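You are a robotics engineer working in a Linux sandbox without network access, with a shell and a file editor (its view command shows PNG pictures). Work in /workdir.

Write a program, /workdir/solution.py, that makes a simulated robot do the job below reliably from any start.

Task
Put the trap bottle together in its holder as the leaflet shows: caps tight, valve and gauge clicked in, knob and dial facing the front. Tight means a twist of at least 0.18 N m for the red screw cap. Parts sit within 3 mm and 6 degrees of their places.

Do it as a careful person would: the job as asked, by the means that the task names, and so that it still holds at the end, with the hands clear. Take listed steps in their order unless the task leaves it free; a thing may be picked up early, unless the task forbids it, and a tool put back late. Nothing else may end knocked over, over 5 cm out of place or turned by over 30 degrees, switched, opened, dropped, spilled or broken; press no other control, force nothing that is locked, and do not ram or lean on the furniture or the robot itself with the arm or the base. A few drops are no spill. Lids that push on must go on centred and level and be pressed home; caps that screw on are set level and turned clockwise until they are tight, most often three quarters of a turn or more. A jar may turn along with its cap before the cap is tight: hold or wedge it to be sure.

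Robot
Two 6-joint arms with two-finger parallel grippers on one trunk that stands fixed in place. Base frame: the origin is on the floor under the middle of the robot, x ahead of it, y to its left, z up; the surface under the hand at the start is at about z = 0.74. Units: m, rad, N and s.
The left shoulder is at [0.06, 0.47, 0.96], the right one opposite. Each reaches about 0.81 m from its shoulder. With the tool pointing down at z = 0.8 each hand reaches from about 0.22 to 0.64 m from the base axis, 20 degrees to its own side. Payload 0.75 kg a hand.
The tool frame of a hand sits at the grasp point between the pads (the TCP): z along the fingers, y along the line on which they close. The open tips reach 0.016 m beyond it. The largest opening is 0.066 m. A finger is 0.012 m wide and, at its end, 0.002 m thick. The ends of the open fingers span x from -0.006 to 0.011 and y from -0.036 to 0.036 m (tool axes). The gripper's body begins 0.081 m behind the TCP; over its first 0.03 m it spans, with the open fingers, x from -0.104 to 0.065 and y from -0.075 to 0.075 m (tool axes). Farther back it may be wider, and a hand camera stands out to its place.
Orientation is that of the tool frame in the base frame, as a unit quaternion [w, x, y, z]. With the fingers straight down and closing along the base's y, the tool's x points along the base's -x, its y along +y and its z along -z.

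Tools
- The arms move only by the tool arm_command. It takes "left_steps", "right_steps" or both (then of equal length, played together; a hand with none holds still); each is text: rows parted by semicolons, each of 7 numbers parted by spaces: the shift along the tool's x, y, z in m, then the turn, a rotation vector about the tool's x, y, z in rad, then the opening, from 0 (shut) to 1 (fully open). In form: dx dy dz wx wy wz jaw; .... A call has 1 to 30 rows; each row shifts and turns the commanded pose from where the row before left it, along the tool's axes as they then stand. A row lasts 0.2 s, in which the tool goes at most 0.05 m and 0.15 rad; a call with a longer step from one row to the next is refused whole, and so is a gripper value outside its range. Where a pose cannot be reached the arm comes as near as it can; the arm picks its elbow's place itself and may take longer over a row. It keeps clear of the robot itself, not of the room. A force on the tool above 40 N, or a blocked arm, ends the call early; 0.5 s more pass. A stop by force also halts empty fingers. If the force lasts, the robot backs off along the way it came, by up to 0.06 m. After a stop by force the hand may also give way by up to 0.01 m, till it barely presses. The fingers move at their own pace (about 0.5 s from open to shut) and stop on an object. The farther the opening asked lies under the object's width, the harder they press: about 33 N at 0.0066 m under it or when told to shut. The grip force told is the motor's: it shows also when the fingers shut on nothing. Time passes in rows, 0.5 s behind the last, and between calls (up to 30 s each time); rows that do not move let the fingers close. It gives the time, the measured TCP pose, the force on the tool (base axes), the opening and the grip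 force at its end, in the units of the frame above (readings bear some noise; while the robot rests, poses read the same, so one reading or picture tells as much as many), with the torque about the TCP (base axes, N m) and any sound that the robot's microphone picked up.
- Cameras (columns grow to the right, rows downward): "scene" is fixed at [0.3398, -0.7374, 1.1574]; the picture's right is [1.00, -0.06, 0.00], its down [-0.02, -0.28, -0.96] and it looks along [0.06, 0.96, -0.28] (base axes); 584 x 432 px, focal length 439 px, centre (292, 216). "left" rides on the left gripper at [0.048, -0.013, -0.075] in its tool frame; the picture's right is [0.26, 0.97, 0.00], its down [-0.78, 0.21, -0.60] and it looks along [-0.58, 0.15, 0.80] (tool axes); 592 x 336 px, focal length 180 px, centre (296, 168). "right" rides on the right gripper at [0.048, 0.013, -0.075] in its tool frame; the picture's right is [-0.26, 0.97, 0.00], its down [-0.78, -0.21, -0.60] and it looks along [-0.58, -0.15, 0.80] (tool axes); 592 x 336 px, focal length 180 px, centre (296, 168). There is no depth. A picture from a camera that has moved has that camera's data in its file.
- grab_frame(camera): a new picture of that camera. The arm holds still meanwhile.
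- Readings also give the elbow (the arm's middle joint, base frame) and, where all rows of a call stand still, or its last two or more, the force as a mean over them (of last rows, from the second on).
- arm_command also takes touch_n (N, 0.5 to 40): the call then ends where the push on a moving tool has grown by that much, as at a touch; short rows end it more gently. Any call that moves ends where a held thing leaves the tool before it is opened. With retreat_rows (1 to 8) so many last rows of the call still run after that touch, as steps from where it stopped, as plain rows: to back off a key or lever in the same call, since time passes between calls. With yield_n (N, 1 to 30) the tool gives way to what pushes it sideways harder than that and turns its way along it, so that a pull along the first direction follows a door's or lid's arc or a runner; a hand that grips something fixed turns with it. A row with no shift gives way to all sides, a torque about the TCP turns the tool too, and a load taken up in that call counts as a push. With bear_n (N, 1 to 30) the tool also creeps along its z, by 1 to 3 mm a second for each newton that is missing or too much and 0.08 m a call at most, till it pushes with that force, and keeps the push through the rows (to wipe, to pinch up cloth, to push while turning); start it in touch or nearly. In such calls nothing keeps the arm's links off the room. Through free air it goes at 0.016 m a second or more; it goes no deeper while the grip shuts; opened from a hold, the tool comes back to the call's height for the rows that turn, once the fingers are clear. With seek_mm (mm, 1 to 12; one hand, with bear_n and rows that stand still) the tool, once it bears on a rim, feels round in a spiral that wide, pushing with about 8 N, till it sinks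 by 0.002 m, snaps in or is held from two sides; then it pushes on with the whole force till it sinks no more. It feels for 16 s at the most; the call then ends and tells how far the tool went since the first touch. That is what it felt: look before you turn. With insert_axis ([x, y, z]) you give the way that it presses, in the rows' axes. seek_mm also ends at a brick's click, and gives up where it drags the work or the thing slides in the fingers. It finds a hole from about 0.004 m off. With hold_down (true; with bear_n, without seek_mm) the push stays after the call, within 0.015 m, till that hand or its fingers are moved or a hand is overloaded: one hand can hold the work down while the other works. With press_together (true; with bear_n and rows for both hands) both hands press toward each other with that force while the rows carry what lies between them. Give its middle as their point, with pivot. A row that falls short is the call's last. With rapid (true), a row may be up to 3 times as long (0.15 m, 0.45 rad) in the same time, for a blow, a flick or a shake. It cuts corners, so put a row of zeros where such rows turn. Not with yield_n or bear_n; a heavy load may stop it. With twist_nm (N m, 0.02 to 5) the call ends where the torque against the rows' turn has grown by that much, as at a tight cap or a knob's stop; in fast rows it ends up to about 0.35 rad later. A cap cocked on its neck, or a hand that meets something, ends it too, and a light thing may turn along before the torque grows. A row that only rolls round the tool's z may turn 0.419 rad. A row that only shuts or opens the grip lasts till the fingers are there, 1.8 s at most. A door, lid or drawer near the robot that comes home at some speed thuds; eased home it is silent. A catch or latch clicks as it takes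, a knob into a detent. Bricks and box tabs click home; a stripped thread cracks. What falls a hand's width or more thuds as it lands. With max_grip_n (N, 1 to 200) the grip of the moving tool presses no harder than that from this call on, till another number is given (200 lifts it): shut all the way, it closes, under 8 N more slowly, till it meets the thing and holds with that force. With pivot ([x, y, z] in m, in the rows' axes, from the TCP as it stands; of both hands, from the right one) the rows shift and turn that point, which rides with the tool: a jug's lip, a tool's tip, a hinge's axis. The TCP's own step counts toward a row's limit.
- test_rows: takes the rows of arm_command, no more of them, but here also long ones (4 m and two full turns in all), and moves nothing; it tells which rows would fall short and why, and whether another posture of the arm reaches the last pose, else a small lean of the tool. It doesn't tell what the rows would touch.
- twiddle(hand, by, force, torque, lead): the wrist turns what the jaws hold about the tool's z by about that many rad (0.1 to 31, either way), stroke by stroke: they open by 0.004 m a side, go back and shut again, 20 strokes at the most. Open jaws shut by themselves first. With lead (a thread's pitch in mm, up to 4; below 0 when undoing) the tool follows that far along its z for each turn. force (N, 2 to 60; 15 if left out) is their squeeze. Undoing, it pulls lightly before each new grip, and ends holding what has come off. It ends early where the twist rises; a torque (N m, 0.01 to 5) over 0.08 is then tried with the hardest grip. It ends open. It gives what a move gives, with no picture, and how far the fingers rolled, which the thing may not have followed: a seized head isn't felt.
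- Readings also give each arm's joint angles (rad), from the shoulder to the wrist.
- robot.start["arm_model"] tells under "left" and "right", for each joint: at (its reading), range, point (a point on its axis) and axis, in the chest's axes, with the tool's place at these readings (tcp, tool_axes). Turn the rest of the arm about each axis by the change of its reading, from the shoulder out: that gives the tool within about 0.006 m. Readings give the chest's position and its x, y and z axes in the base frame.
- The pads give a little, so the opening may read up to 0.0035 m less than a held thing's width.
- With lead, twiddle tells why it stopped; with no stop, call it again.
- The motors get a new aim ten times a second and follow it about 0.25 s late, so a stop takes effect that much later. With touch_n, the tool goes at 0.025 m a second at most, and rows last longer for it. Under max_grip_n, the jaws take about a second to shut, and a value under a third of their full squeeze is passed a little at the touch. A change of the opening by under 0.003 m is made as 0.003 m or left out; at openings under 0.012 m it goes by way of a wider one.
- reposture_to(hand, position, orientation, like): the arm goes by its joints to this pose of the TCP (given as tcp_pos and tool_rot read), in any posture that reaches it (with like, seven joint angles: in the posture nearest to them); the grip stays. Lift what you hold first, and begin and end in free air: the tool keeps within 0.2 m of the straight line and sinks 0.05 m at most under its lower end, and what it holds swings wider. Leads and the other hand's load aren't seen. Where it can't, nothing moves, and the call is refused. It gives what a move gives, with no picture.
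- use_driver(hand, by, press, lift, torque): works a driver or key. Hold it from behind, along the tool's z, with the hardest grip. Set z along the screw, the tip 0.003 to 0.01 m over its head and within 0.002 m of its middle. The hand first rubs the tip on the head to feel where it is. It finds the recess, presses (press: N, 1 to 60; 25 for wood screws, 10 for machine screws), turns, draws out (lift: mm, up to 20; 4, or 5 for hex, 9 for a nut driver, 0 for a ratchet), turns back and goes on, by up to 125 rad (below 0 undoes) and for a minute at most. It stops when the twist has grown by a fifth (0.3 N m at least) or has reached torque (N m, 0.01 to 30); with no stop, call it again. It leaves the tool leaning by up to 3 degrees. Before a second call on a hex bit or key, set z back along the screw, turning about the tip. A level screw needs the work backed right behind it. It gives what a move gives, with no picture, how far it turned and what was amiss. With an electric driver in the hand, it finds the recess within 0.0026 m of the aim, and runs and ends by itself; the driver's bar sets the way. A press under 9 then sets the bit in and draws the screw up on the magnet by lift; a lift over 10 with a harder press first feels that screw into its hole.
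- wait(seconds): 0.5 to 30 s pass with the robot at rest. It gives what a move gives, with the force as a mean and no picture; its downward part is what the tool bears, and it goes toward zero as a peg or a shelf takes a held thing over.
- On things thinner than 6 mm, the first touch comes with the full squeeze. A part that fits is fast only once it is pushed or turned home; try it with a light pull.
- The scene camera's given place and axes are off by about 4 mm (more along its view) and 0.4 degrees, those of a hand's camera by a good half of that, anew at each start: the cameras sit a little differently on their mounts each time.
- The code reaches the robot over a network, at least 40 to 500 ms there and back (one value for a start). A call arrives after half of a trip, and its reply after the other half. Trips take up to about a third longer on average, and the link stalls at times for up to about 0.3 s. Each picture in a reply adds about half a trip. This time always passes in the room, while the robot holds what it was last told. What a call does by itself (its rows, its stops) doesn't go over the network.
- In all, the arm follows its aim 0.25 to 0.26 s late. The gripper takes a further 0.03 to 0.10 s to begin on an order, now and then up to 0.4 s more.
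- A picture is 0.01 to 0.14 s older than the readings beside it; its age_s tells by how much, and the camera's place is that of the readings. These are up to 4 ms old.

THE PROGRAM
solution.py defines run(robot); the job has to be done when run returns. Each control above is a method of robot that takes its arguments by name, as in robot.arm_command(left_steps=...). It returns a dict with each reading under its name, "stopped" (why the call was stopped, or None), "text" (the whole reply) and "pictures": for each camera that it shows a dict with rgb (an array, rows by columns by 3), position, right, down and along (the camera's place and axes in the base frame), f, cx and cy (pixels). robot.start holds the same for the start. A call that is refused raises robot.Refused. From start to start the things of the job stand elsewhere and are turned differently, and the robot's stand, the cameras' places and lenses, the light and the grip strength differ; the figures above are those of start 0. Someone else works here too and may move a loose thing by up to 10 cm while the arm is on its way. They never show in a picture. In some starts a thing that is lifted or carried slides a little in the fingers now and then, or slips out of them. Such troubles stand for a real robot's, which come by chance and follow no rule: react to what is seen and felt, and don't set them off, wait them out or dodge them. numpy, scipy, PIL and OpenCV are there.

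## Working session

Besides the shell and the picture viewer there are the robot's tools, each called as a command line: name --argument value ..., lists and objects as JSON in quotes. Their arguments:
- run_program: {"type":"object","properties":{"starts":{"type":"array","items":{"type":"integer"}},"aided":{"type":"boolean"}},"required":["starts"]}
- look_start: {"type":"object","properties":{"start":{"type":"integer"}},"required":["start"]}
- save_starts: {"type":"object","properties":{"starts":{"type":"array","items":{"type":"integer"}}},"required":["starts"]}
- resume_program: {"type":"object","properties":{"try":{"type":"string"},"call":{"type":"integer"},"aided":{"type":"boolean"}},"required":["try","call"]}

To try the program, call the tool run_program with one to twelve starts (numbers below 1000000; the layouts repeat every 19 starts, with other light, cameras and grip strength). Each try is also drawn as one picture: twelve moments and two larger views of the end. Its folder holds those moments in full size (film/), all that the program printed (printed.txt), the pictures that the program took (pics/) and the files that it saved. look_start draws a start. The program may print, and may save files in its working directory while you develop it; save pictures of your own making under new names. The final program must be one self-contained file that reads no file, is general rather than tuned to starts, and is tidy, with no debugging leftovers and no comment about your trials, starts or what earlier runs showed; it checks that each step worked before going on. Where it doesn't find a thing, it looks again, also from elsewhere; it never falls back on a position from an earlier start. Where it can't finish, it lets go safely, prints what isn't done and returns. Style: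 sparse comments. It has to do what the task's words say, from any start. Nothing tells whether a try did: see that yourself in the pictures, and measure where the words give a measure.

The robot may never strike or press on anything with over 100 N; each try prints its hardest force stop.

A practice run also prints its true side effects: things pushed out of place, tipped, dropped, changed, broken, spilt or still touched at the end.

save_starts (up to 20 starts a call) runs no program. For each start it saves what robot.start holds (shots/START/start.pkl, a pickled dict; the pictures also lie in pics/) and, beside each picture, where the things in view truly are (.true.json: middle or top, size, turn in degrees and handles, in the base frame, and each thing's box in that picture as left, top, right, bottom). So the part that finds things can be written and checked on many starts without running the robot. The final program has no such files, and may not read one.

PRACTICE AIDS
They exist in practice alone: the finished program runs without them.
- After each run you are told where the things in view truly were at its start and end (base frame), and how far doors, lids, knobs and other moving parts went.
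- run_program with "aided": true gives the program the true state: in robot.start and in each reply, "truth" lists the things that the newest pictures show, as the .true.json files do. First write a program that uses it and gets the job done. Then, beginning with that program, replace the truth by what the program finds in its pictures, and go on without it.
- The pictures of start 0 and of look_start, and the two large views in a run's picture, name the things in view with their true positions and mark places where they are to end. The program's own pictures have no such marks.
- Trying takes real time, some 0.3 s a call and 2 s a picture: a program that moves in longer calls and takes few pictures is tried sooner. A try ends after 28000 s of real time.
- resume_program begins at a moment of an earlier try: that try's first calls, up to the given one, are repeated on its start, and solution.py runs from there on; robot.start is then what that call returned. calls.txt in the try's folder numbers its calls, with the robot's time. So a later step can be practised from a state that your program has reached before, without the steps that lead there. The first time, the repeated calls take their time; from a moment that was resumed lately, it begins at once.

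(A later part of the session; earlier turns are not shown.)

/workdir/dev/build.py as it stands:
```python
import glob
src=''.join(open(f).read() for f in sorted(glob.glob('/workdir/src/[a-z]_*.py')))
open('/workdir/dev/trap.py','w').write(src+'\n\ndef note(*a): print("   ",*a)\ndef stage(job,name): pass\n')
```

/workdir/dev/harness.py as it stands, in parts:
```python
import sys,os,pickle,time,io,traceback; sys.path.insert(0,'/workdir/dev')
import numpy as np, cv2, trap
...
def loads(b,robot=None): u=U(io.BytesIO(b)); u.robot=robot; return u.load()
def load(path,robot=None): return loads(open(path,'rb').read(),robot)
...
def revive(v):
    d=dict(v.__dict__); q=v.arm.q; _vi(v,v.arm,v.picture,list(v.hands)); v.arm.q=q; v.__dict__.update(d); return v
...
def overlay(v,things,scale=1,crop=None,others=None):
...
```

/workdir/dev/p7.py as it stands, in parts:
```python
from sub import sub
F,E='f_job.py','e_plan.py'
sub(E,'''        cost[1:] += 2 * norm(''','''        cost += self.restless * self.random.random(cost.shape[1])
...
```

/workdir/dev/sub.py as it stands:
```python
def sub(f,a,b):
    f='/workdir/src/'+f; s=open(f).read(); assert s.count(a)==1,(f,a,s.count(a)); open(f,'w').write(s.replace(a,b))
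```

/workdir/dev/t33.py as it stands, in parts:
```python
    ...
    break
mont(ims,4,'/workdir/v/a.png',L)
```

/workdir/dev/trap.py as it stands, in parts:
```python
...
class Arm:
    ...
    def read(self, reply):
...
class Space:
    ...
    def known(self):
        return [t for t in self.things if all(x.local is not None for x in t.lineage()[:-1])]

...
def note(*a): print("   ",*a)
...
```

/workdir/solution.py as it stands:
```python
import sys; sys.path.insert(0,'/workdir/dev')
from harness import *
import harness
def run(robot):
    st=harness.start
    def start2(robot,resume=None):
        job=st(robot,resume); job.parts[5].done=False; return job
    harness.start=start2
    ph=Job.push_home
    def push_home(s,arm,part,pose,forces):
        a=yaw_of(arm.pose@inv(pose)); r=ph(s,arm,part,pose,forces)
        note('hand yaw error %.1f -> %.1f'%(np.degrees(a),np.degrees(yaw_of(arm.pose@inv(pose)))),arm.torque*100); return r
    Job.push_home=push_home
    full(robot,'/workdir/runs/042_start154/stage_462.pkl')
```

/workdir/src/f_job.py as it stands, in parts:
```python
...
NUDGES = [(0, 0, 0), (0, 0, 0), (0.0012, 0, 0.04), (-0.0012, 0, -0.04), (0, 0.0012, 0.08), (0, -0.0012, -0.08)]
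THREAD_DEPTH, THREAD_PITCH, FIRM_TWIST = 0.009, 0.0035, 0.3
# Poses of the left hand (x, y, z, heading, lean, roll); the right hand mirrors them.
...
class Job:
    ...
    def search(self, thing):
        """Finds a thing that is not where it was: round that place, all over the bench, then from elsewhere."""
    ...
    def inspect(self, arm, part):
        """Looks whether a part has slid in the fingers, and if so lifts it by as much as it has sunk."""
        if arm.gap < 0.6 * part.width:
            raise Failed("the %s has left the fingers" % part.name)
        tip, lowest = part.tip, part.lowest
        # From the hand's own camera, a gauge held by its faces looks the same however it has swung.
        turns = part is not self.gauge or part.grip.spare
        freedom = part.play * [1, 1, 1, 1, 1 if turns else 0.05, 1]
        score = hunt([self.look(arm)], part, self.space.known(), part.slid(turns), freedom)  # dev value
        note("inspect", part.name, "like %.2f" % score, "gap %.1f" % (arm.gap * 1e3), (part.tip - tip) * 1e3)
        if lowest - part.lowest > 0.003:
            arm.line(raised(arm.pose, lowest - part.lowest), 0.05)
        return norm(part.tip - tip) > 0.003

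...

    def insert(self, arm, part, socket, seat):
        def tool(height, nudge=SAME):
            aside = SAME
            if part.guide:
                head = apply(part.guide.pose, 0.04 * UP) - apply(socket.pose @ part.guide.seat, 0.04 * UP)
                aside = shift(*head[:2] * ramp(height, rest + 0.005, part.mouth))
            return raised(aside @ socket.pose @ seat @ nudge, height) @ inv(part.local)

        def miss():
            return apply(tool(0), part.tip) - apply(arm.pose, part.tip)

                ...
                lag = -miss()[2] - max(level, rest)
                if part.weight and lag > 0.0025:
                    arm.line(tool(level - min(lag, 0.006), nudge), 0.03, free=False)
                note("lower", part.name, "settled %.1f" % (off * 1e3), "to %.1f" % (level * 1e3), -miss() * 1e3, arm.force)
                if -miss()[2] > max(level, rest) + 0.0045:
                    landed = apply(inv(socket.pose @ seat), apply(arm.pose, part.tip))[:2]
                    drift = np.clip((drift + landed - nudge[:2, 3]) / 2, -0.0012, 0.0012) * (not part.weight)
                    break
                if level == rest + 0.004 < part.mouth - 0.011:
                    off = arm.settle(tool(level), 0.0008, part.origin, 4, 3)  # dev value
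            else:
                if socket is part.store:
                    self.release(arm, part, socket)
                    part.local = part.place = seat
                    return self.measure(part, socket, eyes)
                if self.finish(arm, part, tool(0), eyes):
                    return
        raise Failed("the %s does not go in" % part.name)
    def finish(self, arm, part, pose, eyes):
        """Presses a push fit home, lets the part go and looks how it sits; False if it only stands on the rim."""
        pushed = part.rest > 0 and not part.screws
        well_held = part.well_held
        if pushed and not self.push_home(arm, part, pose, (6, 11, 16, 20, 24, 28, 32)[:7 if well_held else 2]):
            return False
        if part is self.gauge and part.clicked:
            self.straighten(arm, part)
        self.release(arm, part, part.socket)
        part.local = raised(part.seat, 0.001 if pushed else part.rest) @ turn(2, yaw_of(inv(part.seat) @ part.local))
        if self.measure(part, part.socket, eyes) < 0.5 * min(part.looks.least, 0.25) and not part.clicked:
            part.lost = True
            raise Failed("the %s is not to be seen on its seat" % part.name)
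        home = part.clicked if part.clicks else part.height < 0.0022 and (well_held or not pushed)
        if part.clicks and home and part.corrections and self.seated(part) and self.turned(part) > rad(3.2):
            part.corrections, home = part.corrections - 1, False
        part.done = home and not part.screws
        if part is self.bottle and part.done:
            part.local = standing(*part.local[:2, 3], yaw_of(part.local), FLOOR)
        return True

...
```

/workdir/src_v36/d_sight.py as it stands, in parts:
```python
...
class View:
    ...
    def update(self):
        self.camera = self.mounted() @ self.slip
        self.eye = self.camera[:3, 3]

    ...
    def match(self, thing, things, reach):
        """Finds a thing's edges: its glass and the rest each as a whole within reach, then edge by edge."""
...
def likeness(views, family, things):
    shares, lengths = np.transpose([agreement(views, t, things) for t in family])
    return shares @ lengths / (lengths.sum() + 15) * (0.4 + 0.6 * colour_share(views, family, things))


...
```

```bash
cd /workdir; awk '/DONE bottle/{exit} {print}' runs/042_start155/log.txt | grep -v "== stage\|hunt\|confirm\|find " | sed 's/\[\[.*\]\] change/change/' | cut -c1-150 | sed -n 3,70p
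```

```text
   38 64s plan [('right', 'lean 12', None, 'tilt 0'), ('right', 'lean 41', 'holder', 'tilt 0')]
         truth bottle: d[ 2.3 -1.4  0. ] yaw 76/75 tilt 0.0/0
         truth bottle: d[ 1.9 -2.1  0. ] yaw 76/75 tilt 0.0/0
   49 94s inspect bottle like 0.17 gap 26.7 [-10.1   0.3  -7.4]
         truth bottle: d[ 2.  -2.   8.9] yaw 75/75 tilt 6.1/0
   50 94s inspect bottle like 0.17 gap 26.7 [0. 0. 0.]
         truth bottle: d[ 2.1 -1.9  8.1] yaw 75/75 tilt 6.1/0
   54 100s plan [('right', 'lean 12', None, 'tilt 0'), ('right', 'lean 41', 'holder', 'tilt 0')]
         truth bottle: d[ 2. -1.  0.] yaw 77/76 tilt 0.0/0
         truth bottle: d[ 1.9 -1.2  0. ] yaw 77/76 tilt 0.0/0
   64 110s inspect bottle like 0.19 gap 26.7 [-6.4  0.8 -5.2]
         truth bottle: d[ 2.2 -2.1  6. ] yaw 77/76 tilt 4.1/0
   65 110s inspect bottle like 0.18 gap 26.7 [0. 0. 0.]
         truth bottle: d[ 2.3 -2.   6.3] yaw 77/76 tilt 4.1/0
   69 116s plan [('right', 'lean 12', None, 'tilt 0'), ('right', 'lean 41', 'holder', 'tilt 0')]
         truth bottle: d[ 2.5 -0.3  0. ] yaw 77/77 tilt 0.0/0
         truth bottle: d[ 2.4 -0.7  0. ] yaw 77/77 tilt 0.0/0
   80 127s inspect bottle like 0.18 gap 26.7 [-6.9  0.1 -6.3]
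         truth bottle: d[ 2.4 -2.3  7.6] yaw 77/77 tilt 4.2/0
   81 127s inspect bottle like 0.18 gap 26.7 [0. 0. 0.]
         truth bottle: d[ 2.5 -2.3  6.9] yaw 77/77 tilt 4.2/0
   85 134s plan [('right', 'lean 12', None, 'tilt 0'), ('right', 'lean 41', 'holder', 'tilt 0')]
         truth bottle: d[ 3.3 -1.4  0. ] yaw 77/77 tilt 0.0/0
         truth bottle: d[ 2.8 -2.2  0. ] yaw 77/77 tilt 0.0/0
   94 142s inspect bottle like 0.18 gap 26.7 [-8.9  0.5 -5.4]
         truth bottle: d[ 1.7 -3.1  7.1] yaw 77/78 tilt 5.7/0
   95 142s inspect bottle like 0.18 gap 26.7 [0. 0. 0.]
         truth bottle: d[ 1.9 -3.1  6.3] yaw 77/78 tilt 5.7/0
   99 149s plan [('right', 'lean 12', None, 'tilt 0'), ('right', 'lean 41', 'holder', 'tilt 0')]
         truth bottle: d[ 1.9 -0.8  0. ] yaw 79/78 tilt 0.0/0
         truth bottle: d[ 2.5 -0.9  0. ] yaw 78/78 tilt 0.0/0
   115 162s inspect bottle like 0.19 gap 26.7 [-5.6  0.4 -5.9]
         truth bottle: d[ 2.3 -3.   6.7] yaw 79/78 tilt 3.3/0
   116 162s inspect bottle like 0.18 gap 26.7 [0. 0. 0.]
         truth bottle: d[ 2.3 -2.9  6. ] yaw 79/79 tilt 3.3/0
   120 169s plan [('right', 'lean 12', None, 'tilt 0'), ('right', 'lean 41', 'holder', 'tilt 0')]
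         truth bottle: d[ 2.9 -0.8  0. ] yaw 79/79 tilt 0.0/0
         truth bottle: d[ 2.8 -0.7  0. ] yaw 79/79 tilt 0.0/0
   135 183s inspect bottle like 0.18 gap 26.7 [-5.8 -0.1 -6. ]
         truth bottle: d[ 2.1 -2.3  6.6] yaw 80/79 tilt 3.8/0
   136 183s inspect bottle like 0.19 gap 26.7 [0. 0. 0.]
         truth bottle: d[ 2.2 -2.2  6.1] yaw 80/79 tilt 3.8/0
   140 190s plan [('right', 'lean 12', None, 'tilt 0'), ('right', 'lean 41', 'holder', 'tilt 0')]
         truth bottle: d[ 2.5 -1.5  0. ] yaw 79/79 tilt 0.0/0
         truth bottle: d[ 2.7 -1.6  0. ] yaw 79/79 tilt 0.0/0
   150 199s inspect bottle like 0.18 gap 26.7 [-6.6 -0.4 -4. ]
         truth bottle: d[ 3.1 -2.9  4.9] yaw 79/79 tilt 4.2/1
   151 199s inspect bottle like 0.18 gap 26.7 [0. 0. 0.]
         truth bottle: d[ 2.3 -2.9  5.1] yaw 79/79 tilt 4.2/1
   155 206s plan [('right', 'lean 12', None, 'tilt 0'), ('right', 'lean 41', 'holder', 'tilt 0')]
         truth bottle: d[ 2.6 -0.7  0. ] yaw 79/79 tilt 0.0/0
         truth bottle: d[ 2.3 -1.4  0. ] yaw 79/79 tilt 0.0/0
   167 216s inspect bottle like 0.17 gap 26.7 [-7.4  0.7 -5.1]
         truth bottle: d[ 2.5 -2.6  6. ] yaw 79/79 tilt 4.4/1
   168 216s inspect bottle like 0.17 gap 26.7 [0. 0. 0.]
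         truth bottle: d[ 2.6 -2.6  5.2] yaw 79/79 tilt 4.4/1
   172 223s plan [('right', 'lean 12', None, 'tilt 0'), ('right', 'lean 41', 'holder', 'tilt 0')]
         truth bottle: d[ 3.  -1.3  0. ] yaw 80/80 tilt 0.0/0
         truth bottle: d[ 3.4 -0.8  0. ] yaw 79/80 tilt 0.0/0
   185 235s inspect bottle like 0.14 gap 26.7 [0. 0. 0.]
         truth bottle: d[ 2.5 -1.6 -0.5] yaw 79/80 tilt 0.7/1
   185 235s plan [('right', 'lean 12', None, 'tilt 0'), ('right', 'lean 41', 'holder', 'tilt 0')]
   187 240s inspect bottle like 0.20 gap 26.7 [-5.3  0.  -4.2]
         truth bottle: d[ 4.1 -2.3  4.9] yaw 131/131 tilt 3.5/1
   187 240s plan [('right', 'lean 8', None, 'tilt 0'), ('right', 'lean 41', 'holder', 'tilt 0')]
   189 243s inspect bottle like 0.21 gap 26.7 [0. 0. 0.]
         truth bottle: d[ 3.2 -1.6  4.7] yaw 130/130 tilt 0.5/4
   193 249s plan [('right', 'lean 41', 'holder', 'tilt 0')]
```

```bash
cd /workdir; sed -n '/^def agreement/,/^def peaks/p' src/d_sight.py; grep "hunt" runs/042_start155/log.txt | head -4 | cut -c1-200; cat > dev/t39.py <<'E'
import sys; sys.path.insert(0,'/workdir/dev')
from harness import *
j,views,parts=load(sys.argv[1]); v=revive(views[0]); p=parts[0]
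after=p.local.copy(); k=j.space.things.index(p); before=loads(v.before)[0][k]
ims=[]
for M in (before,after):
    p.local=M; v.update(); ims.append(overlay(v,[p],2,others=j.space.known())); print(likeness([v],[p],j.space.known()))
cv2.imwrite('/workdir/v/a.png',np.vstack(ims)[:,:,::-1])
E
python dev/t39.py runs/042_start155/inspect_49.pkl
```

```text
def agreement(views, thing, things):
    """The share of a thing's visible edges that the pictures bear out, and their length in pixels."""
    good = total = 1e-9
    for view in views:
        _, pixels, normals, length, _ = view.outline(thing, things)
        good += view.support(pixels, normals, length)
        total += length.sum()
    return good / total, total


def votes(views, colour, points, things=()):
    """The share of the views that show a colour at each point."""
    hits, counts = np.zeros(len(points)), np.full(len(points), 0.7)
    for view in views:
        seen = view.shows(points, things)
        hits[seen] += sample(view.masks[colour], view.project(points[seen]))
        counts += seen
    return hits / counts


def peaks(views, colour, height, size, count, things=()):
   49 94s hunt bottle [0.1, 0.13, 0.12, 0.17, 0.12, 0.1, 0.11, 0.1, 0.16, 0.1, 0.11] [ -0.3   8.4   9.4 105.8   3.6  -3.6]
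   64 110s hunt bottle [0.12, 0.12, 0.19, 0.11, 0.12, 0.11, 0.12, 0.17, 0.1, 0.12, 0.11] [-0.8  5.2  6.4 74.3  5.2  5.1]
   80 127s hunt bottle [0.12, 0.12, 0.11, 0.1, 0.18, 0.12, 0.11, 0.1, 0.1, 0.11, 0.1] [-0.1  5.5  7.6 78.   0.7  3.7]
   94 142s hunt bottle [0.1, 0.14, 0.12, 0.11, 0.18, 0.12, 0.11, 0.13, 0.17, 0.11, 0.11] [ -0.5   7.6   7.1 100.7   5.1  -4.7]
0.09959466885836323
0.16718140832056352
```

View /workdir/v/a.png

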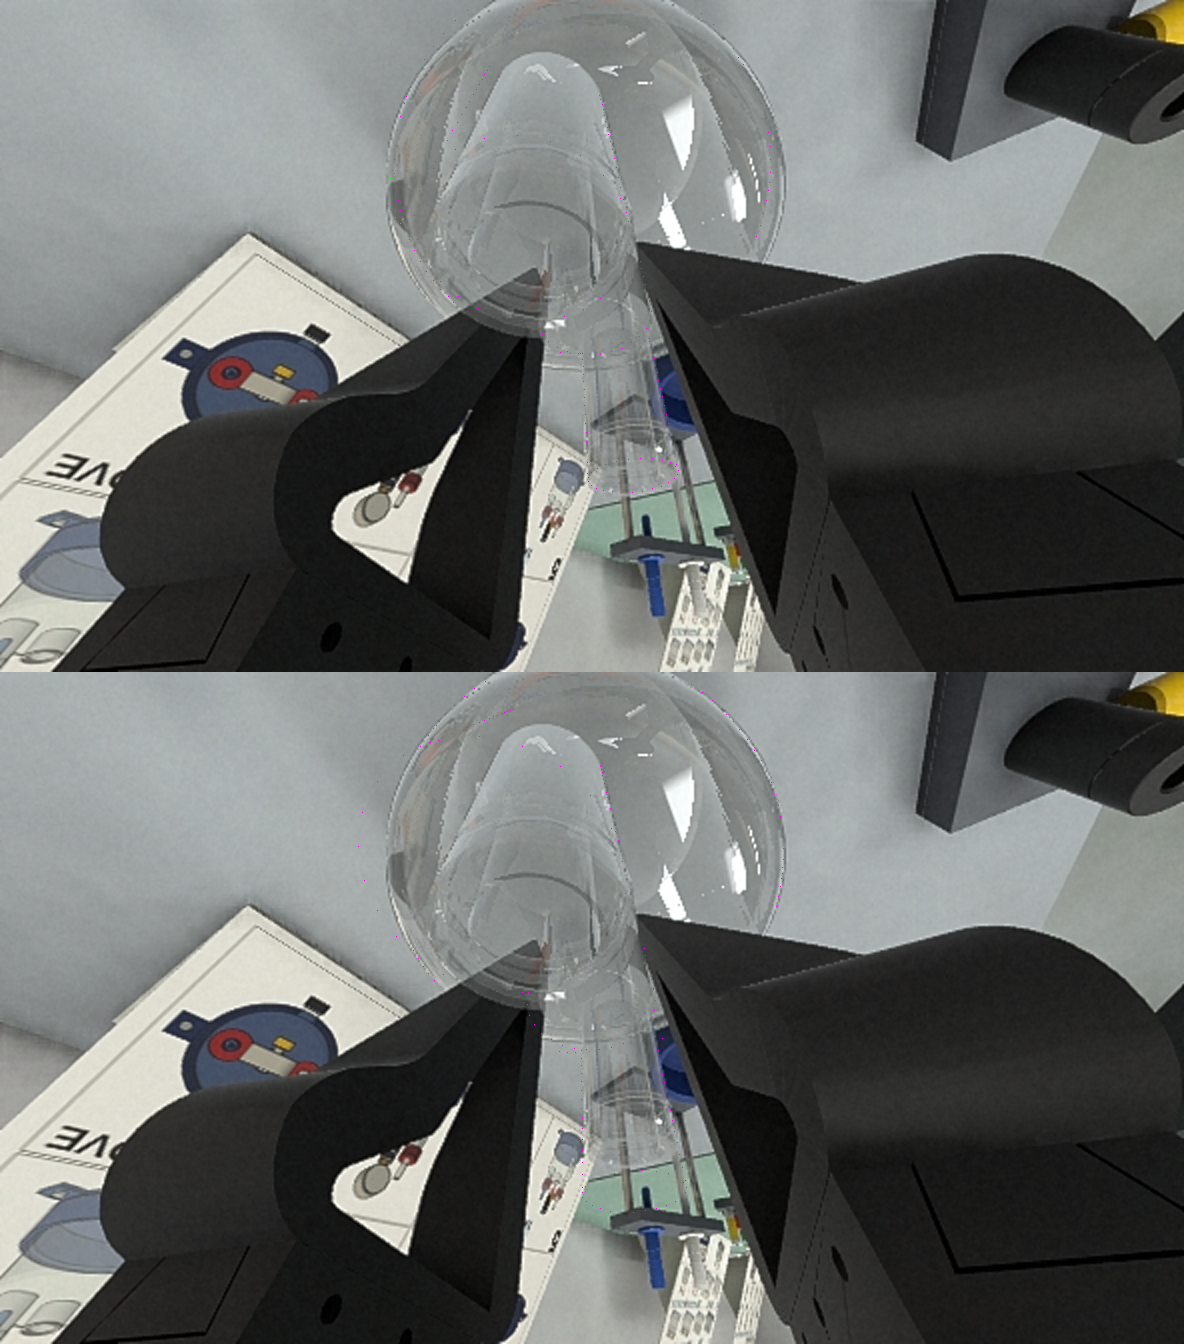

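```bash
cd /workdir; sed -n '/^def hunt/,/^def /p' src/d_sight.py; cat > dev/t40.py <<'E'
import glob,re,sys,collections
import numpy as np
np.set_printoptions(precision=0,suppress=True)
N=collections.Counter()
for f in sorted(sum([glob.glob('/workdir/runs/%s*/log.txt'%b) for b in sys.argv[1:]],[])):
    L=open(f).read().split('\n'); prev={}
    for a,b in zip(L,L[1:]):
        m=re.match(r'\s+truth (.*?): d\[(.*?)\] yaw (-?\d+)/(-?\d+) tilt ([\d.]+)/(\w+)',b)
        if not m: continue
        d=np.array(m.group(2).split(),float)
        k=re.search(r'(\d+) \d+s inspect (.*?) like ([\d.]+) gap [\d.]+ \[(.*?)\]',a)
        if k:
            N[k.group(2)]+=1
            c=np.array(k.group(4).split(),float)
            if np.abs(c).max()>0 and '155' not in f: print(f.split('/')[-2][-3:],k.group(1),k.group(2)[:6],k.group(3),'tip',c,'err',d-prev.get(m.group(1),0),'tilt',m.group(5),m.group(6))
        else: prev[m.group(1)]=d
print(N)
E
python dev/t40.py 032 036 042
```

```text
def hunt(views, thing, things, candidates, freedom, count=10):
    """Keeps a thing's pose unless one of many candidates fits the pictures clearly better; returns its likeness."""
    scores = rate(views, thing, candidates)
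    marks = candidates[:, :3] @ np.c_[thing.body.middle + 0.7 * thing.body.radius * np.eye(3), np.ones(3)].T
    starts, found = [thing.local], []
    for _ in range(count):
        starts.append(candidates[scores.argmax()])
        scores[norm(marks - marks[scores.argmax()], axis=1).max(1) < 0.004] = -1
    for thing.local in starts:
        for reaches in ([4, 2], [2, 0])[:1 + bool(found)]:
            fit(views, [thing], {thing: freedom}, reaches, others=things)
        found.append((likeness(views, [thing], things), thing.local))
    score, best = max(found, key=lambda f: f[0])
    if score < 1.15 * found[0][0] + 0.03:
        score, best = found[0][0], starts[0]
    else:  # dev
        note("hunt", thing.name, [round(float(f[0]), 2) for f in found], untwist(inv(starts[0]) @ best) * 1e3)
    thing.local = best
    return score
114 82 bottle 0.19 tip [ 6.  1. -1.] err [1. 4. 0.] tilt 3.7 3
115 109 bottle 0.24 tip [-12.   1.   6.] err [-0. -0.  2.] tilt 6.1 3
116 455 valve 0.46 tip [-3.  2.  1.] err [ 1.  0. -0.] tilt 2.0 1
122 53 bottle 0.24 tip [-2. -1. -5.] err [-2. -2.  5.] tilt 1.5 2
126 409 gauge 0.30 tip [-2.  0.  1.] err [-2. -1.  0.] tilt 0.7 0
126 411 gauge 0.31 tip [6. 1. 9.] err [-1. -0.  8.] tilt 0.6 6
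138 74 bottle 0.17 tip [ 8. -0. 13.] err [ 2.  1. 17.] tilt 1.8 2
139 70 bottle 0.25 tip [ 2. -1. -2.] err [-2.  3. -1.] tilt 0.3 0
144 405 gauge 0.36 tip [-3.  0.  1.] err [-1.  1.  0.] tilt 0.7 1
145 184 left c 0.54 tip [-4. -0. -0.] err [2. 2. 0.] tilt 3.5 2
151 85 bottle 0.22 tip [-6. -0.  3.] err [-0.  2.  3.] tilt 6.2 3
151 129 long t 0.39 tip [ 7.  0. -0.] err [ 2. -2.  6.] tilt 3.9 1
151 423 valve 0.52 tip [-2.  1.  0.] err [-0.  1. -1.] tilt 0.8 1
Counter({'bottle': 131, 'long tube': 71, 'left cap': 71, 'valve': 71, 'short tube': 70, 'right cap': 70, 'gauge': 70})
```

```bash
cd /workdir; python - <<'E'
import sys; sys.path.insert(0,'dev')
from sub import sub
sub('f_job.py','''        tip, lowest = part.tip, part.lowest
''','''        local, tip, lowest = part.local, part.tip, part.lowest
''')
sub('f_job.py','''        note("inspect", part.name,''','''        # The bottle's doubled edges may suggest that it has risen, which its weight rules out.
        if part.weight and (part.pose - arm.pose @ local)[2, 3] > 0.003:
            part.local = local
        note("inspect", part.name,''')
sub('f_job.py','''                if level == rest + 0.004 < part.mouth - 0.011:
''','''                if level == rest + 0.004 and part.mouth > level + 0.011:
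''')
sub('f_job.py','''    def insert(self, arm, part, socket, seat):
''','''    def insert(self, arm, part, socket, seat):
        """Lowers a part into a socket under both cameras; where it lands on the rim, it is lifted and aimed anew."""
''')
E
python dev/build.py; grep "inspect bottle\|truth bottle" runs/036_start138/log.txt | sed -n 5,14p | cut -c1-140;  awk '/DONE valve/{f=1} f' runs/042_start160/log.txt | head -3;  awk '/DONE right cap/{f=1} /DONE valve/{f=0} f' runs/042_start160/log.txt | grep -v "== stage\|hunt" | sed 's/\[\[.*\]\] change/change/' | cut -c1-150 | head -40
```

```text
   53 102s inspect bottle like 0.11 gap 26.6 [0. 0. 0.]
         truth bottle: d[ 4.  -1.5 -0.1] yaw 130/131 tilt 0.6/1
         truth bottle: d[ 2.7 -0.7 -0. ] yaw 131/131 tilt 0.0/0
         truth bottle: d[ 2.   0.1 -0. ] yaw 130/131 tilt 0.0/0
   71 132s inspect bottle like 0.19 gap 26.6 [0. 0. 0.]
         truth bottle: d[0.7 1.  0.5] yaw 130/131 tilt 0.1/0
   74 145s inspect bottle like 0.17 gap 26.6 [ 8.2 -0.3 13. ]
         truth bottle: d[ 3.8  0.7 17. ] yaw -90/-90 tilt 1.8/2
   77 149s inspect bottle like 0.17 gap 26.6 [0. 0. 0.]
         truth bottle: d[ 3.9 -0.1 -0.5] yaw -91/-90 tilt 0.6/1
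   482 801s DONE valve
   482 801s plan [('right', 'lean 50', 'valve', 'tilt 0')]
   487 817s confirm gauge like 0.43 own 0.29 moved [ -1.4  -0.9   0.2   2.   -9.7 -19.3]
   396 649s DONE right cap
   396 649s plan [('left', 'lean 35', 'bottle', 'tilt 0')]
   400 660s confirm valve like 0.62 own 0.59 moved [-0.3  0.3  0.   3.3 -2.3 13.1]
         truth valve: d[-5.4  1.6  0.6] yaw -101/-103 tilt 0.4/0
   402 662s confirm valve like 0.62 own 0.60 moved [ 0.3 -0.6  0.1 -2.8 -2.4  2. ]
         truth valve: d[-5.6  2.2  0.7] yaw -100/-103 tilt 0.4/0
      [405 667s] stopped in row 5 (left hand): the held thing left the tool; the commanded pose is now the measured one
   405 667s TROUBLE the left arm was stopped: stopped in row 5 (left hand): the held thing left the tool; the commanded pose is now the measured one
   406 668s DROPPED valve [ 344.3 -143.3  799.5]
   428 714s find valve [0.08, 0.1, 0.08, 0.08, 0.07, 0.1, 0.04, 0.55]
   434 733s find valve [0.1, 0.14, 0.06, 0.11, 0.08, 0.05, 0.03, 0.61]
         truth valve: d[-5.9  2.3  0.5] yaw -100/-104 tilt 0.0/0
   434 733s plan [('left', 'lean 35', 'bottle', 'tilt 0')]
   438 748s confirm valve like 0.61 own 0.56 moved [ -0.1   0.7   0.2  -3.1  -2.4 -14.5]
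         truth valve: d[-5.8  1.7  0.7] yaw -101/-104 tilt 0.2/0
   440 750s confirm valve like 0.62 own 0.58 moved [  0.1   0.2   0.1   4.   -3.4 -10.4]
         truth valve: d[-5.9  1.7  0.8] yaw -102/-104 tilt 0.3/0
   447 757s inspect valve like 0.49 gap 22.2 [0. 0. 0.]
         truth valve: d[-5.1  0.8  0.9] yaw -102/-104 tilt 0.5/0
   447 757s plan [('left', 'lean 35', 'bottle', 'tilt 0')]
   449 761s inspect valve like 0.50 gap 22.2 [0. 0. 0.]
         truth valve: d[-5.   2.2  0.5] yaw -90/-92 tilt 0.5/1
   457 776s locate valve like 0.49 change [  1.    0.9   0.7   1.9   3.2 -27.9] off [ 0.6  2.4 26.   4.5 10.7 -8.4]
         truth valve: d[-6.5  3.6  0.3] yaw -92/-93 tilt 0.6/1 | bottle: d[-6.2  4.   0.9] yaw -92/-92 tilt 0.1/0
   463 781s locate valve like 0.47 change [ 0.6  0.3 -0.4 -1.8 -2.4  1.5] off [ 0.2  0.3 25.4 -8.9  2.1 18.5]
         truth valve: d[-6.6  3.4  0.8] yaw -91/-91 tilt 0.5/1 | bottle: d[-5.9  4.2  0.9] yaw -92/-92 tilt 0.1/0
   470 788s lower valve settled 0.5 to 9.3 [ 0.3 -0.4 11.1] [0.7 1.  5.1]
   471 790s press 6 sunk 4.1 [-0.3  0.2  7. ] [ 2.9 -2.5  4.3]
   472 791s press 11 sunk 6.4 [-0.6  0.5  4.7] [ 1.7 -1.9 10.4]
   473 792s press 16 sunk 6.8 [-0.6  0.4  4.2] [ 2.9 -2.3 17.3]
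   474 793s press 20 sunk 7.4 [-0.1  0.3  3.7] [ 3.5 -1.3 22.8]
   475 795s press 24 sunk 8.0 [0.1 0.2 3.1] [ 3.5 -2.2 25.4]
   476 796s press 28 sunk 8.5 [0.4 0.4 2.6] [ 6.7 -5.3 29.6]
      [477 797s]  heard: snap
   477 797s press 32 sunk 13.1 [-0.7  2.1 -2. ] [ 4.1 -3.2 32. ]
   482 801s locate valve like 0.54 change [ -0.3   0.1  -0.7   0.7   6.1 -19.9] off [-0.3  0.1  0.3  0.7  6.1 -4.5]
         truth valve: d[-6.6  3.5 -0.5] yaw -90/-91 tilt 0.3/0 | bottle: d[-6.3  3.5  0.8] yaw -90/-90 tilt 0.1/0
```

```bash
cd /workdir; for d in runs/032* runs/036* runs/042*; do grep -A1 "heard: snap" $d/log.txt | grep press | sed 's/.*press \([0-9]*\) .* \([0-9.]*\) *\]$/\1(\2)/' | tr '\n' ' '; echo -n "| "; done; echo; grep -h "twist" runs/042_start150/log.txt | tail -8 | cut -c1-140
```

```text
16(17.6) 16(20.5) | 16(15.8) 24() | 16() | 28(28.6) 16(16.2) | 16(18.7) 20(22.4) | 20(18.4) 24(20.6) | 24(23.1) 16(15.7) | 16(15.7) 16(19.1) | 28() 20(19.8) | 20(20.5) | 16(17.5) 20(21.4) | 16() 20(20.6) | 20(20.5) 20(20.1) | 20(16.7) 16(16.1) | 16() 20(20.3) | 16(15.8) 20(20.6) | 20() 20(21.3) | 20(19.4) 24(24.5) | 20(21.7) 24(24.7) | 20(20.2) 16(17.1) | 28(27.5) 20(22.2) | 20(20.1) 20(22.4) | 20(17.7) 24(20.9) | | 16(16.1) 16(15.6) | 24(24.8) 20(20.4) | 20(20.9) 16(18.5) | 20(19.4) 16() | 20(22.7) 16(17.8) | 20(20.6) 20(19.6) | 16(17.8) 20(19.5) | 20() 16(17.4) | 20(20.9) 20() | 16(15.9) 20(18.3) | 16(15.4) 16(18.1) | 32() 20(19.4) | 
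   376 700s twist depth 0.2 [-3.5 -4.7  1.1] [ 1. 14.  9.] gap 32.7
   377 701s twist depth 0.2 [-2.3 -3.8  0.4] [-8. 11. 12.] gap 32.7
   381 709s twist depth 0.0 [4.8 3.1 0.6] [ 3. 35. 17.] gap 32.7
   382 711s twist depth 0.0 [ 6.7  5.5 -2.3] [ 8. -7. 28.] gap 33.6
   383 713s twist depth 0.0 [ 5.8  5.8 -0.2] [11.  4. 16.] gap 33.1
   384 714s twist depth 0.0 [-1.6 -3.6 -0.8] [ 9. -3. 36.] gap 33.4
   385 716s twist depth 0.0 [-0.8 -2.6  0.3] [10.  3. 21.] gap 33.1
   386 718s twist depth 0.0 [-1.6 -5.4 -0.2] [ 3. -7. 38.] gap 33.4
```

```bash
cd /workdir; python - <<'E'
import sys; sys.path.insert(0,'dev')
from sub import sub
sub('f_job.py','''(6, 11, 16, 20, 24, 28, 32)[:7 if well_held else 2]):''','''PUSHES if well_held else PUSHES[:2]):''')
sub('f_job.py','''THREAD_DEPTH, THREAD_PITCH, FIRM_TWIST =''','''PUSHES = (6, 11, 16, 20, 24, 28, 32, 35)
THREAD_DEPTH, THREAD_PITCH, FIRM_TWIST =''')
E
python dev/build.py; python dev/final.py /workdir/solution.py; cat src/e_plan.py
```

```text
unused in match_blue {'things'}
unused in places {'score'}
unused in edges {'eye'}
long lines [] 1779 lines


# ---------------------------------------------------------------- free space

FOREARM = Body(Round(0.04, -0.03, FORE + 0.03))
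PLATFORM = box(-0.3, 0.19, -1.0, 1.0, 0.6, 0.84)
UNEXPLORED = [PLATFORM, box(0.2, 0.7, -1.0, 1.0, 0.6, 0.925), box(0.69, 1.0, -1.0, 1.0, 0.6, 1.01)]
LITTERED = [box(0.2, 1.0, -1.0, 1.0, 0.6, TABLE + 0.025)]
ELSEWHERE = shift(-0.04, 0.06, 0.02)
FAR, HEADROOM, LOADED_REACH = 0.04, 0.02, 0.66
BACK_OFF = shift(z=-0.09)
DETOURS = (-0.1, -0.08, 0.0), (0.04, 0.08, 0.16)
Grip = collections.namedtuple("Grip", "pose width opening dislike spare")
Move = collections.namedtuple("Move", "arm grip parent pose")


def room_around(holder):
    """The bench, the leaflets at its back and the neighbours' things at either side."""
    x, y = holder[:2, 3]
    return [PLATFORM, box(0.0, 1.0, -1.0, 1.0, 0.6, TABLE - 0.004),
            Block((TABLE, x + 0.185, 1.0, -1.0, 1.0), (1.02, x + 0.24, 1.0, -1.0, 1.0)),
            box(0.2, 1.0, -1.0, y - 0.36, 0.6, TABLE + 0.015), box(x + 0.01, 1.0, -1.0, y - 0.34, 0.6, TABLE + 0.08),
            box(0.2, 1.0, y + 0.48, 1.0, 0.6, TABLE + 0.12)]


def combinations(*values):
    return [v.ravel() for v in np.meshgrid(*values)]


def apart(a, A, b, B):
    """The gap between two placed bodies, as far as it is small."""
    M = inv(A) @ B
    if norm(apply(M, b.middle) - a.middle) > a.radius + b.radius + FAR:
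        return FAR
    gap = FAR
    for body, points in ((a, apply(M, b.skin)), (b, apply(inv(M), a.skin))):
        gap = body.distance(points[norm(points - body.middle, axis=1) < body.radius + FAR]).min(initial=gap)
    return gap


class Space:
    """Knows what stands where, and finds ways through it."""

    def __init__(self, arms, things):
        self.arms, self.things = arms, things
        self.room, self.middle = UNEXPLORED, None
        self.restless = 0.0  # How far chance sways the choice of a grip, so that one that failed is not tried for ever.
        self.random = np.random.default_rng(0)

    def other(self, arm):
        return self.arms[arm is self.arms[0]]

    def known(self):
        return [t for t in self.things if all(x.local is not None for x in t.lineage()[:-1])]

    def family(self, root):
        return [t for t in self.things if root in t.lineage()]

    def bodies(self, *without):
        return [(t.body, t.pose) for t in self.known() if not set(without) & set(t.lineage())]

    def limbs(self, arm, q, gap):
        return [(hand_body(arm.hand, round(gap * 1000)), arm.tool_at(q)), (FOREARM, arm.shoulder @ links(q)[2])]

    def obstacles(self, arm, *without):
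        other = self.other(arm)
        return self.bodies(arm, *without) + self.limbs(other, other.q, other.gap)

    def load(self, arm):
        return [(t.body, inv(arm.pose) @ t.pose) for t in self.family(arm)]

    def gap(self, moving, obstacles):
        points = np.vstack([apply(M, body.skin) for body, M in moving])
        return min([FAR] + [shape.distance(points).min() for shape in self.room]
                   + [apart(*a, *b) for a in moving for b in obstacles])

    def clearance(self, arm, q, opening, obstacles, load=()):
        return self.gap(self.limbs(arm, q, opening) + [(body, arm.tool_at(q) @ M) for body, M in load], obstacles)

    def passable(self, arm, path, opening, obstacles, load, wanted):
        """Whether a path of joint angles keeps its distance, which may be less near its ends."""
        tips = forward(path)[:, :3, 3]
        need = np.minimum(*[self.clearance(arm, path[k], opening, obstacles, load) - 0.003
                            + 10 * wanted * norm(tips - tips[k], axis=1) for k in (0, -1)])
        return all(self.clearance(arm, path[k], opening, obstacles, load) >= min(need[k], wanted)
                   for k in self.random.permutation(len(path)))

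    def travel(self, arm, goal, speed=0.2):
        """Moves through free air to a pose, by the joints; a load stays low and over the bench if it can."""
        obstacles, load, start = self.obstacles(arm), self.load(arm), arm.pose
        routes = [[], [raised(goal, 0.05)], [raised(start, 0.05)], [raised(start, 0.05), raised(goal, 0.05)]]
        routes += [[shift(*self.random.uniform(*DETOURS) * size) @ M for M in (start, goal)]
                   for size in np.linspace(0.3, 1.5, 120)]
        paths = []
        for vias in routes:
            stops = [arm.q] + [np.clip(arm.solve(M)[0], Q_LOW, Q_HIGH) for M in vias] + [arm.solve(goal)[0]]
            path = np.vstack([arm.q] + [np.linspace(a, b, int(np.abs(b - a).max() / 0.05) + 2)[1:]
                                        for a, b in zip(stops, stops[1:])])
            tips = arm.tool_at(path)[:, :3, 3]
            risk = tips[1:, 2] - TABLE + 5 * np.maximum(self.middle[0] - 0.14 - tips[1:, 0], 0) if load else 0.1
            paths.append((len(path) / 5000 + (risk * norm(np.diff(tips, axis=0), axis=1)).sum(), path))
        for wanted, (_, path) in itertools.product((0.024, 0.017, 0.011), sorted(paths, key=lambda p: p[0])):
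            if self.passable(arm, path, max(arm.jaw, arm.gap), obstacles, load, wanted):
                return arm.track(path[1:], speed)
        raise Failed("no free way for the %s arm" % arm.hand)

    def upright_way(self, arm, part, grip, start, end):
        """Joint angles that carry a part from one pose to another, upright and as low as may be."""
        t = np.linspace(0, 1, 41)
        obstacles, turned = self.bodies(part), yaw_of(end @ inv(start))
        rest = untwist(inv(turn(2, turned) @ start) @ end)[3:]
        either_way = turned, turned - 2 * PI * np.sign(turned)
        for lift, bulge, yaw in itertools.product((0, 0.04, 0.1), (0, 0.06, -0.06), either_way):
            poses = turn(2, yaw * t) @ start @ [twist(np.r_[0, 0, 0, rest * s]) for s in t]
            way = (end - start)[:3, 3]
            poses[:, :3, 3] = start[:3, 3] + np.outer(t, way) + np.outer(np.sin(PI * t), [bulge, 0, 0])
            poses[:, 2, 3] = start[2, 3] + lift + way[2] * ramp(norm(way[:2]) * (1 - t), 0.19, 0.15)
            path, reach = arm.solve(np.concatenate([np.linspace(start, poses[0], 5)[:-1], poses,
                                                    np.linspace(poses[-1], end, 5)[1:]]) @ grip)
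            if (reach.min() > 0.008 and (path > Q_LOW).all() and (path < Q_HIGH).all()
                    and np.abs(np.diff(path, axis=0)).max() < 0.5
                    and self.passable(arm, path, part.width, obstacles, [(part.body, inv(grip))], 0.012)):
                return path
        return None

    def vantage(self, arm, points, distances, elevation, across, busy=(), ignore=()):
        """A free pose from which an arm's camera sees points well, if possible across other lines of sight."""
        middle, eye = points.mean(0), arm.eye()
        d, heading, lean, roll = combinations(distances, rad(range(0, 360, 15)), rad([5, 20, 35, 50, 65]),
                                              rad([-90, -45, 0, 45, 90, 150, -150]))
        poses = hand_pose(middle, heading, lean, roll) @ shift(*-apply(eye, np.outer(d, [0, -0.39, 0.92])).T)
        eyes = (poses @ eye)[:, :3, 3]
        rays = (eyes - middle) / d[:, None]
        margin = arm.margin(poses)
        cost = 10 * d + 2 * np.abs(np.arcsin(rays[:, 2]) - elevation) - 0.5 * margin + 0.1 * np.abs(roll)
        for other in across:
            line = (other - middle)[:2]
            cost += 2 * (rays[:, :2] @ line / norm(line) / (norm(rays[:, :2], axis=1) + 1e-6)) ** 2
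        obstacles, best = self.obstacles(arm) + list(busy), (np.inf, None)
        sights = self.obstacles(arm, *ignore)
        for k in np.flatnonzero(margin > 0.1)[cost[margin > 0.1].argsort()][:400]:
            if cost[k] > best[0]:
                break
            total = cost[k] + 4 * (1 - in_sight(points, eyes[k], sights).mean())
            if total < best[0] and self.clearance(arm, arm.solve(poses[k])[0], OPENING, obstacles) > 0.028:
                best = total, poses[k]
        return best[1]

    def spots(self, part, rests, count):
        """Free places on the bench, the nearest first, where a part can be put down to take a new grip."""
        r = max(np.percentile(norm(apply(rest, part.body.skin)[:, :2], axis=1), 75) for rest in rests)
        room, obstacles, free = Body(Round(r, 0, part.body.radius)), self.bodies(part), []
        points = self.middle + np.transpose(combinations(np.arange(-0.14, 0.13, 0.03), np.arange(-0.26, 0.33, 0.03)))
        for point in points[norm(points - part.pose[:2, 3], axis=1).argsort()]:
            if (len(free) < count and all(norm(point - other) > part.spacing for other in free)
                    and self.gap([(room, standing(*point, z=TABLE + 0.025))], []) > 0.02
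                    and min(apart(room, standing(*point), *b) for b in obstacles) > 0.02):
                free.append(point)
        poses = [standing(*point, yaw) @ rest for point in free for yaw in rad(range(0, 360, 20)) for rest in rests]
        return [(None, M) for M in poses if all(apart(part.body, M, *b) > 0.02 for b in obstacles)]

    def choose(self, part, grips, goals, spots=()):
        """The first move of the best way to bring a part to a goal. Goals and spots are pairs of parent and pose."""
        held = part.parent in self.arms
        if held:
            grips = [part.grip._replace(pose=inv(part.local), dislike=0)] + grips
        targets = [(part.parent, part.pose), *goals, *spots]
        states = np.array([pose for _, pose in targets])
        heights = np.array([0 if parent in self.arms else part.clear_of(parent) for parent, _ in targets])
        tools = states[:, None] @ np.array([grip.pose for grip in grips])
        skin = hand_body("left", 20).skin
        above = (tools[..., 2, :3] @ skin[ConvexHull(skin).vertices].T).min(-1) + tools[..., 2, 3] > TABLE - 0.003
        margin = np.zeros((2,) + above.shape)
        for M in (tools, shift(z=heights)[:, None] @ tools, tools @ BACK_OFF):
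            margin[:, above] = np.maximum(margin[:, above], [1 - arm.margin(M[above]) for arm in self.arms])
        margin = np.hstack((1 - margin) * above)
        cost = np.where(margin > 0.02, 1.5 * (1 - margin) ** 2 + np.tile([grip.dislike for grip in grips], 2), np.inf)
        if part.weight:
            stretch = np.hstack([norm(tools[..., :2, 3] - arm.shoulder[:2, 3], axis=-1) for arm in self.arms])
            cost += 60 * np.maximum(stretch - LOADED_REACH, 0)
        cost += self.restless * self.random.random(cost.shape[1])
        cost[1:] += 2 * norm(states[1:, :2, 3] - states[0, :2, 3], axis=1)[:, None]
        if held:
            cost[0] = np.inf
            cost[0, self.arms.index(part.parent) * len(grips)] = 0
        obstacles, checked = self.bodies(part), {(0, g) for g in range(cost.shape[1]) if held}
        for _ in range(600):
            value = np.r_[np.inf, np.zeros(len(goals)), np.full(len(spots), np.inf)]
            for _ in range(4):
                onward = cost + value[:, None]
                total = cost + onward[1:].min(0) + 2
                value = np.minimum(value, total.min(1))
            if not np.isfinite(value[0]):
                return None
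            moves, state = [], 0
            while not moves or state > len(goals):
                g = total[state].argmin()
                moves.append((state, g, onward[1:, g].argmin() + 1))
                state = moves[-1][2]
            for a, g, b in moves:
                arm, grip = self.arms[g // len(grips)], grips[g % len(grips)]
                for s in {a, b}:
                    if (s, g) not in checked:
                        checked.add((s, g))
                        approach = arm.solve(states[s] @ grip.pose @ shift(z=[0, -0.03, -0.09]))[0]
                        gap = min(self.clearance(arm, q, grip.opening, obstacles) for q in approach)
                        cost[s, g] += np.inf if gap < 0.002 else 100 * max(0.004 - gap, 0)
                if part.weight and np.isfinite(cost[[a, b], g]).all() and self.upright_way(
                        arm, part, grip.pose, raised(states[a], heights[a]), raised(states[b], heights[b])) is None:
                    cost[b, g] = np.inf
            if all(np.isfinite(cost[[a, b], g]).all() for a, g, b in moves):
                a, g, b = moves[0]
                note("plan", [(self.arms[g // len(grips)].hand, "lean %.0f" % np.degrees(PI - lean_of(grips[g % len(grips)].pose)),
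                               getattr(targets[b][0], "name", None), "tilt %.0f" % np.degrees(lean_of(states[b]))) for a, g, b in moves])
                return Move(self.arms[g // len(grips)], grips[g % len(grips)], *targets[b])
        return None
```

```bash
cd /workdir; grep -n "#" solution.py | cut -c1-150; grep -n "note(\|stage(\|open(\|pickle\|truth\|import" solution.py; python -m pyflakes solution.py 2>&1 | head; python -c "
import ast;ast.parse(open('solution.py').read());print('ok')"
```

```text
24:# ---------------------------------------------------------------- poses
79:# ---------------------------------------------------------------- arm geometry
121:# ---------------------------------------------------------------- arm control
127:# Uncertainty of an arm's mounting, its joint zeros and its camera's mounting.
281:# ---------------------------------------------------------------- shapes
444:# ---------------------------------------------------------------- the parts; x is each one's front
512:# ---------------------------------------------------------------- pictures
643:# ---------------------------------------------------------------- fitting
871:# ---------------------------------------------------------------- free space
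915:        self.restless = 0.0  # How far chance sways the choice of a grip, so that one that failed is not tried for ever.
1085:# ---------------------------------------------------------------- the job
1098:# Poses of the left hand (x, y, z, heading, lean, roll); the right hand mirrors them.
1103:# How a thing is searched for: the ways it can rest, the heights of its level edges, the yaws to scan,
1104:# the further yaws to tell apart, and the least likeness that counts as found.
1239:    # ------------------------------------------------------------ looking
1410:        # From the hand's own camera, a gauge held by its faces looks the same however it has swung.
1414:        # The bottle's doubled edges may suggest that it has risen, which its weight rules out.
1437:    # ------------------------------------------------------------ handling
2:import collections
3:import contextlib
4:import functools
5:import itertools
7:import cv2
8:import numpy as np
9:from scipy.linalg import block_diag
10:from scipy.spatial import ConvexHull
11:from scipy.spatial.transform import Rotation
python3.13: No module named pyflakes
ok
```

```bash
cd /workdir; wc solution.py; python -c "import ast;ast.parse(open('solution.py').read());print('ok')"; ls; ls runs | tail -5; head -40 solution.py
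```

```text
 1778 10782 88940 solution.py
ok
dev
pics
runs
shots
solution.py
src
src_v27
src_v33
src_v36
start0
v
042_start157
042_start158
042_start159
042_start160
043_start154
"""Assembles the trap bottle: bottle into holder, tubes, caps, vent valve, gauge."""
import collections
import contextlib
import functools
import itertools

import cv2
import numpy as np
from scipy.linalg import block_diag
from scipy.spatial import ConvexHull
from scipy.spatial.transform import Rotation

PI = np.pi
TABLE = 0.74
UP = np.array([0.0, 0.0, 1.0])
SIDE = {"left": -1.0, "right": 1.0}
inv, norm, rad = np.linalg.inv, np.linalg.norm, np.radians


class Failed(Exception):
    """A step did not work."""


# ---------------------------------------------------------------- poses

def turn(axis, angle):
    angle = np.asarray(angle, float)
    i, j = (axis + 1) % 3, (axis + 2) % 3
    M = np.zeros(angle.shape + (4, 4))
    M[..., 3, 3] = M[..., axis, axis] = 1
    M[..., i, i] = M[..., j, j] = np.cos(angle)
    M[..., j, i] = np.sin(angle)
    M[..., i, j] = -np.sin(angle)
    return M


def shift(x=0.0, y=0.0, z=0.0):
    x, y, z = np.broadcast_arrays(x, y, z)
    M = np.tile(np.eye(4), x.shape + (1, 1))
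    M[..., 0, 3], M[..., 1, 3], M[..., 2, 3] = x, y, z
```

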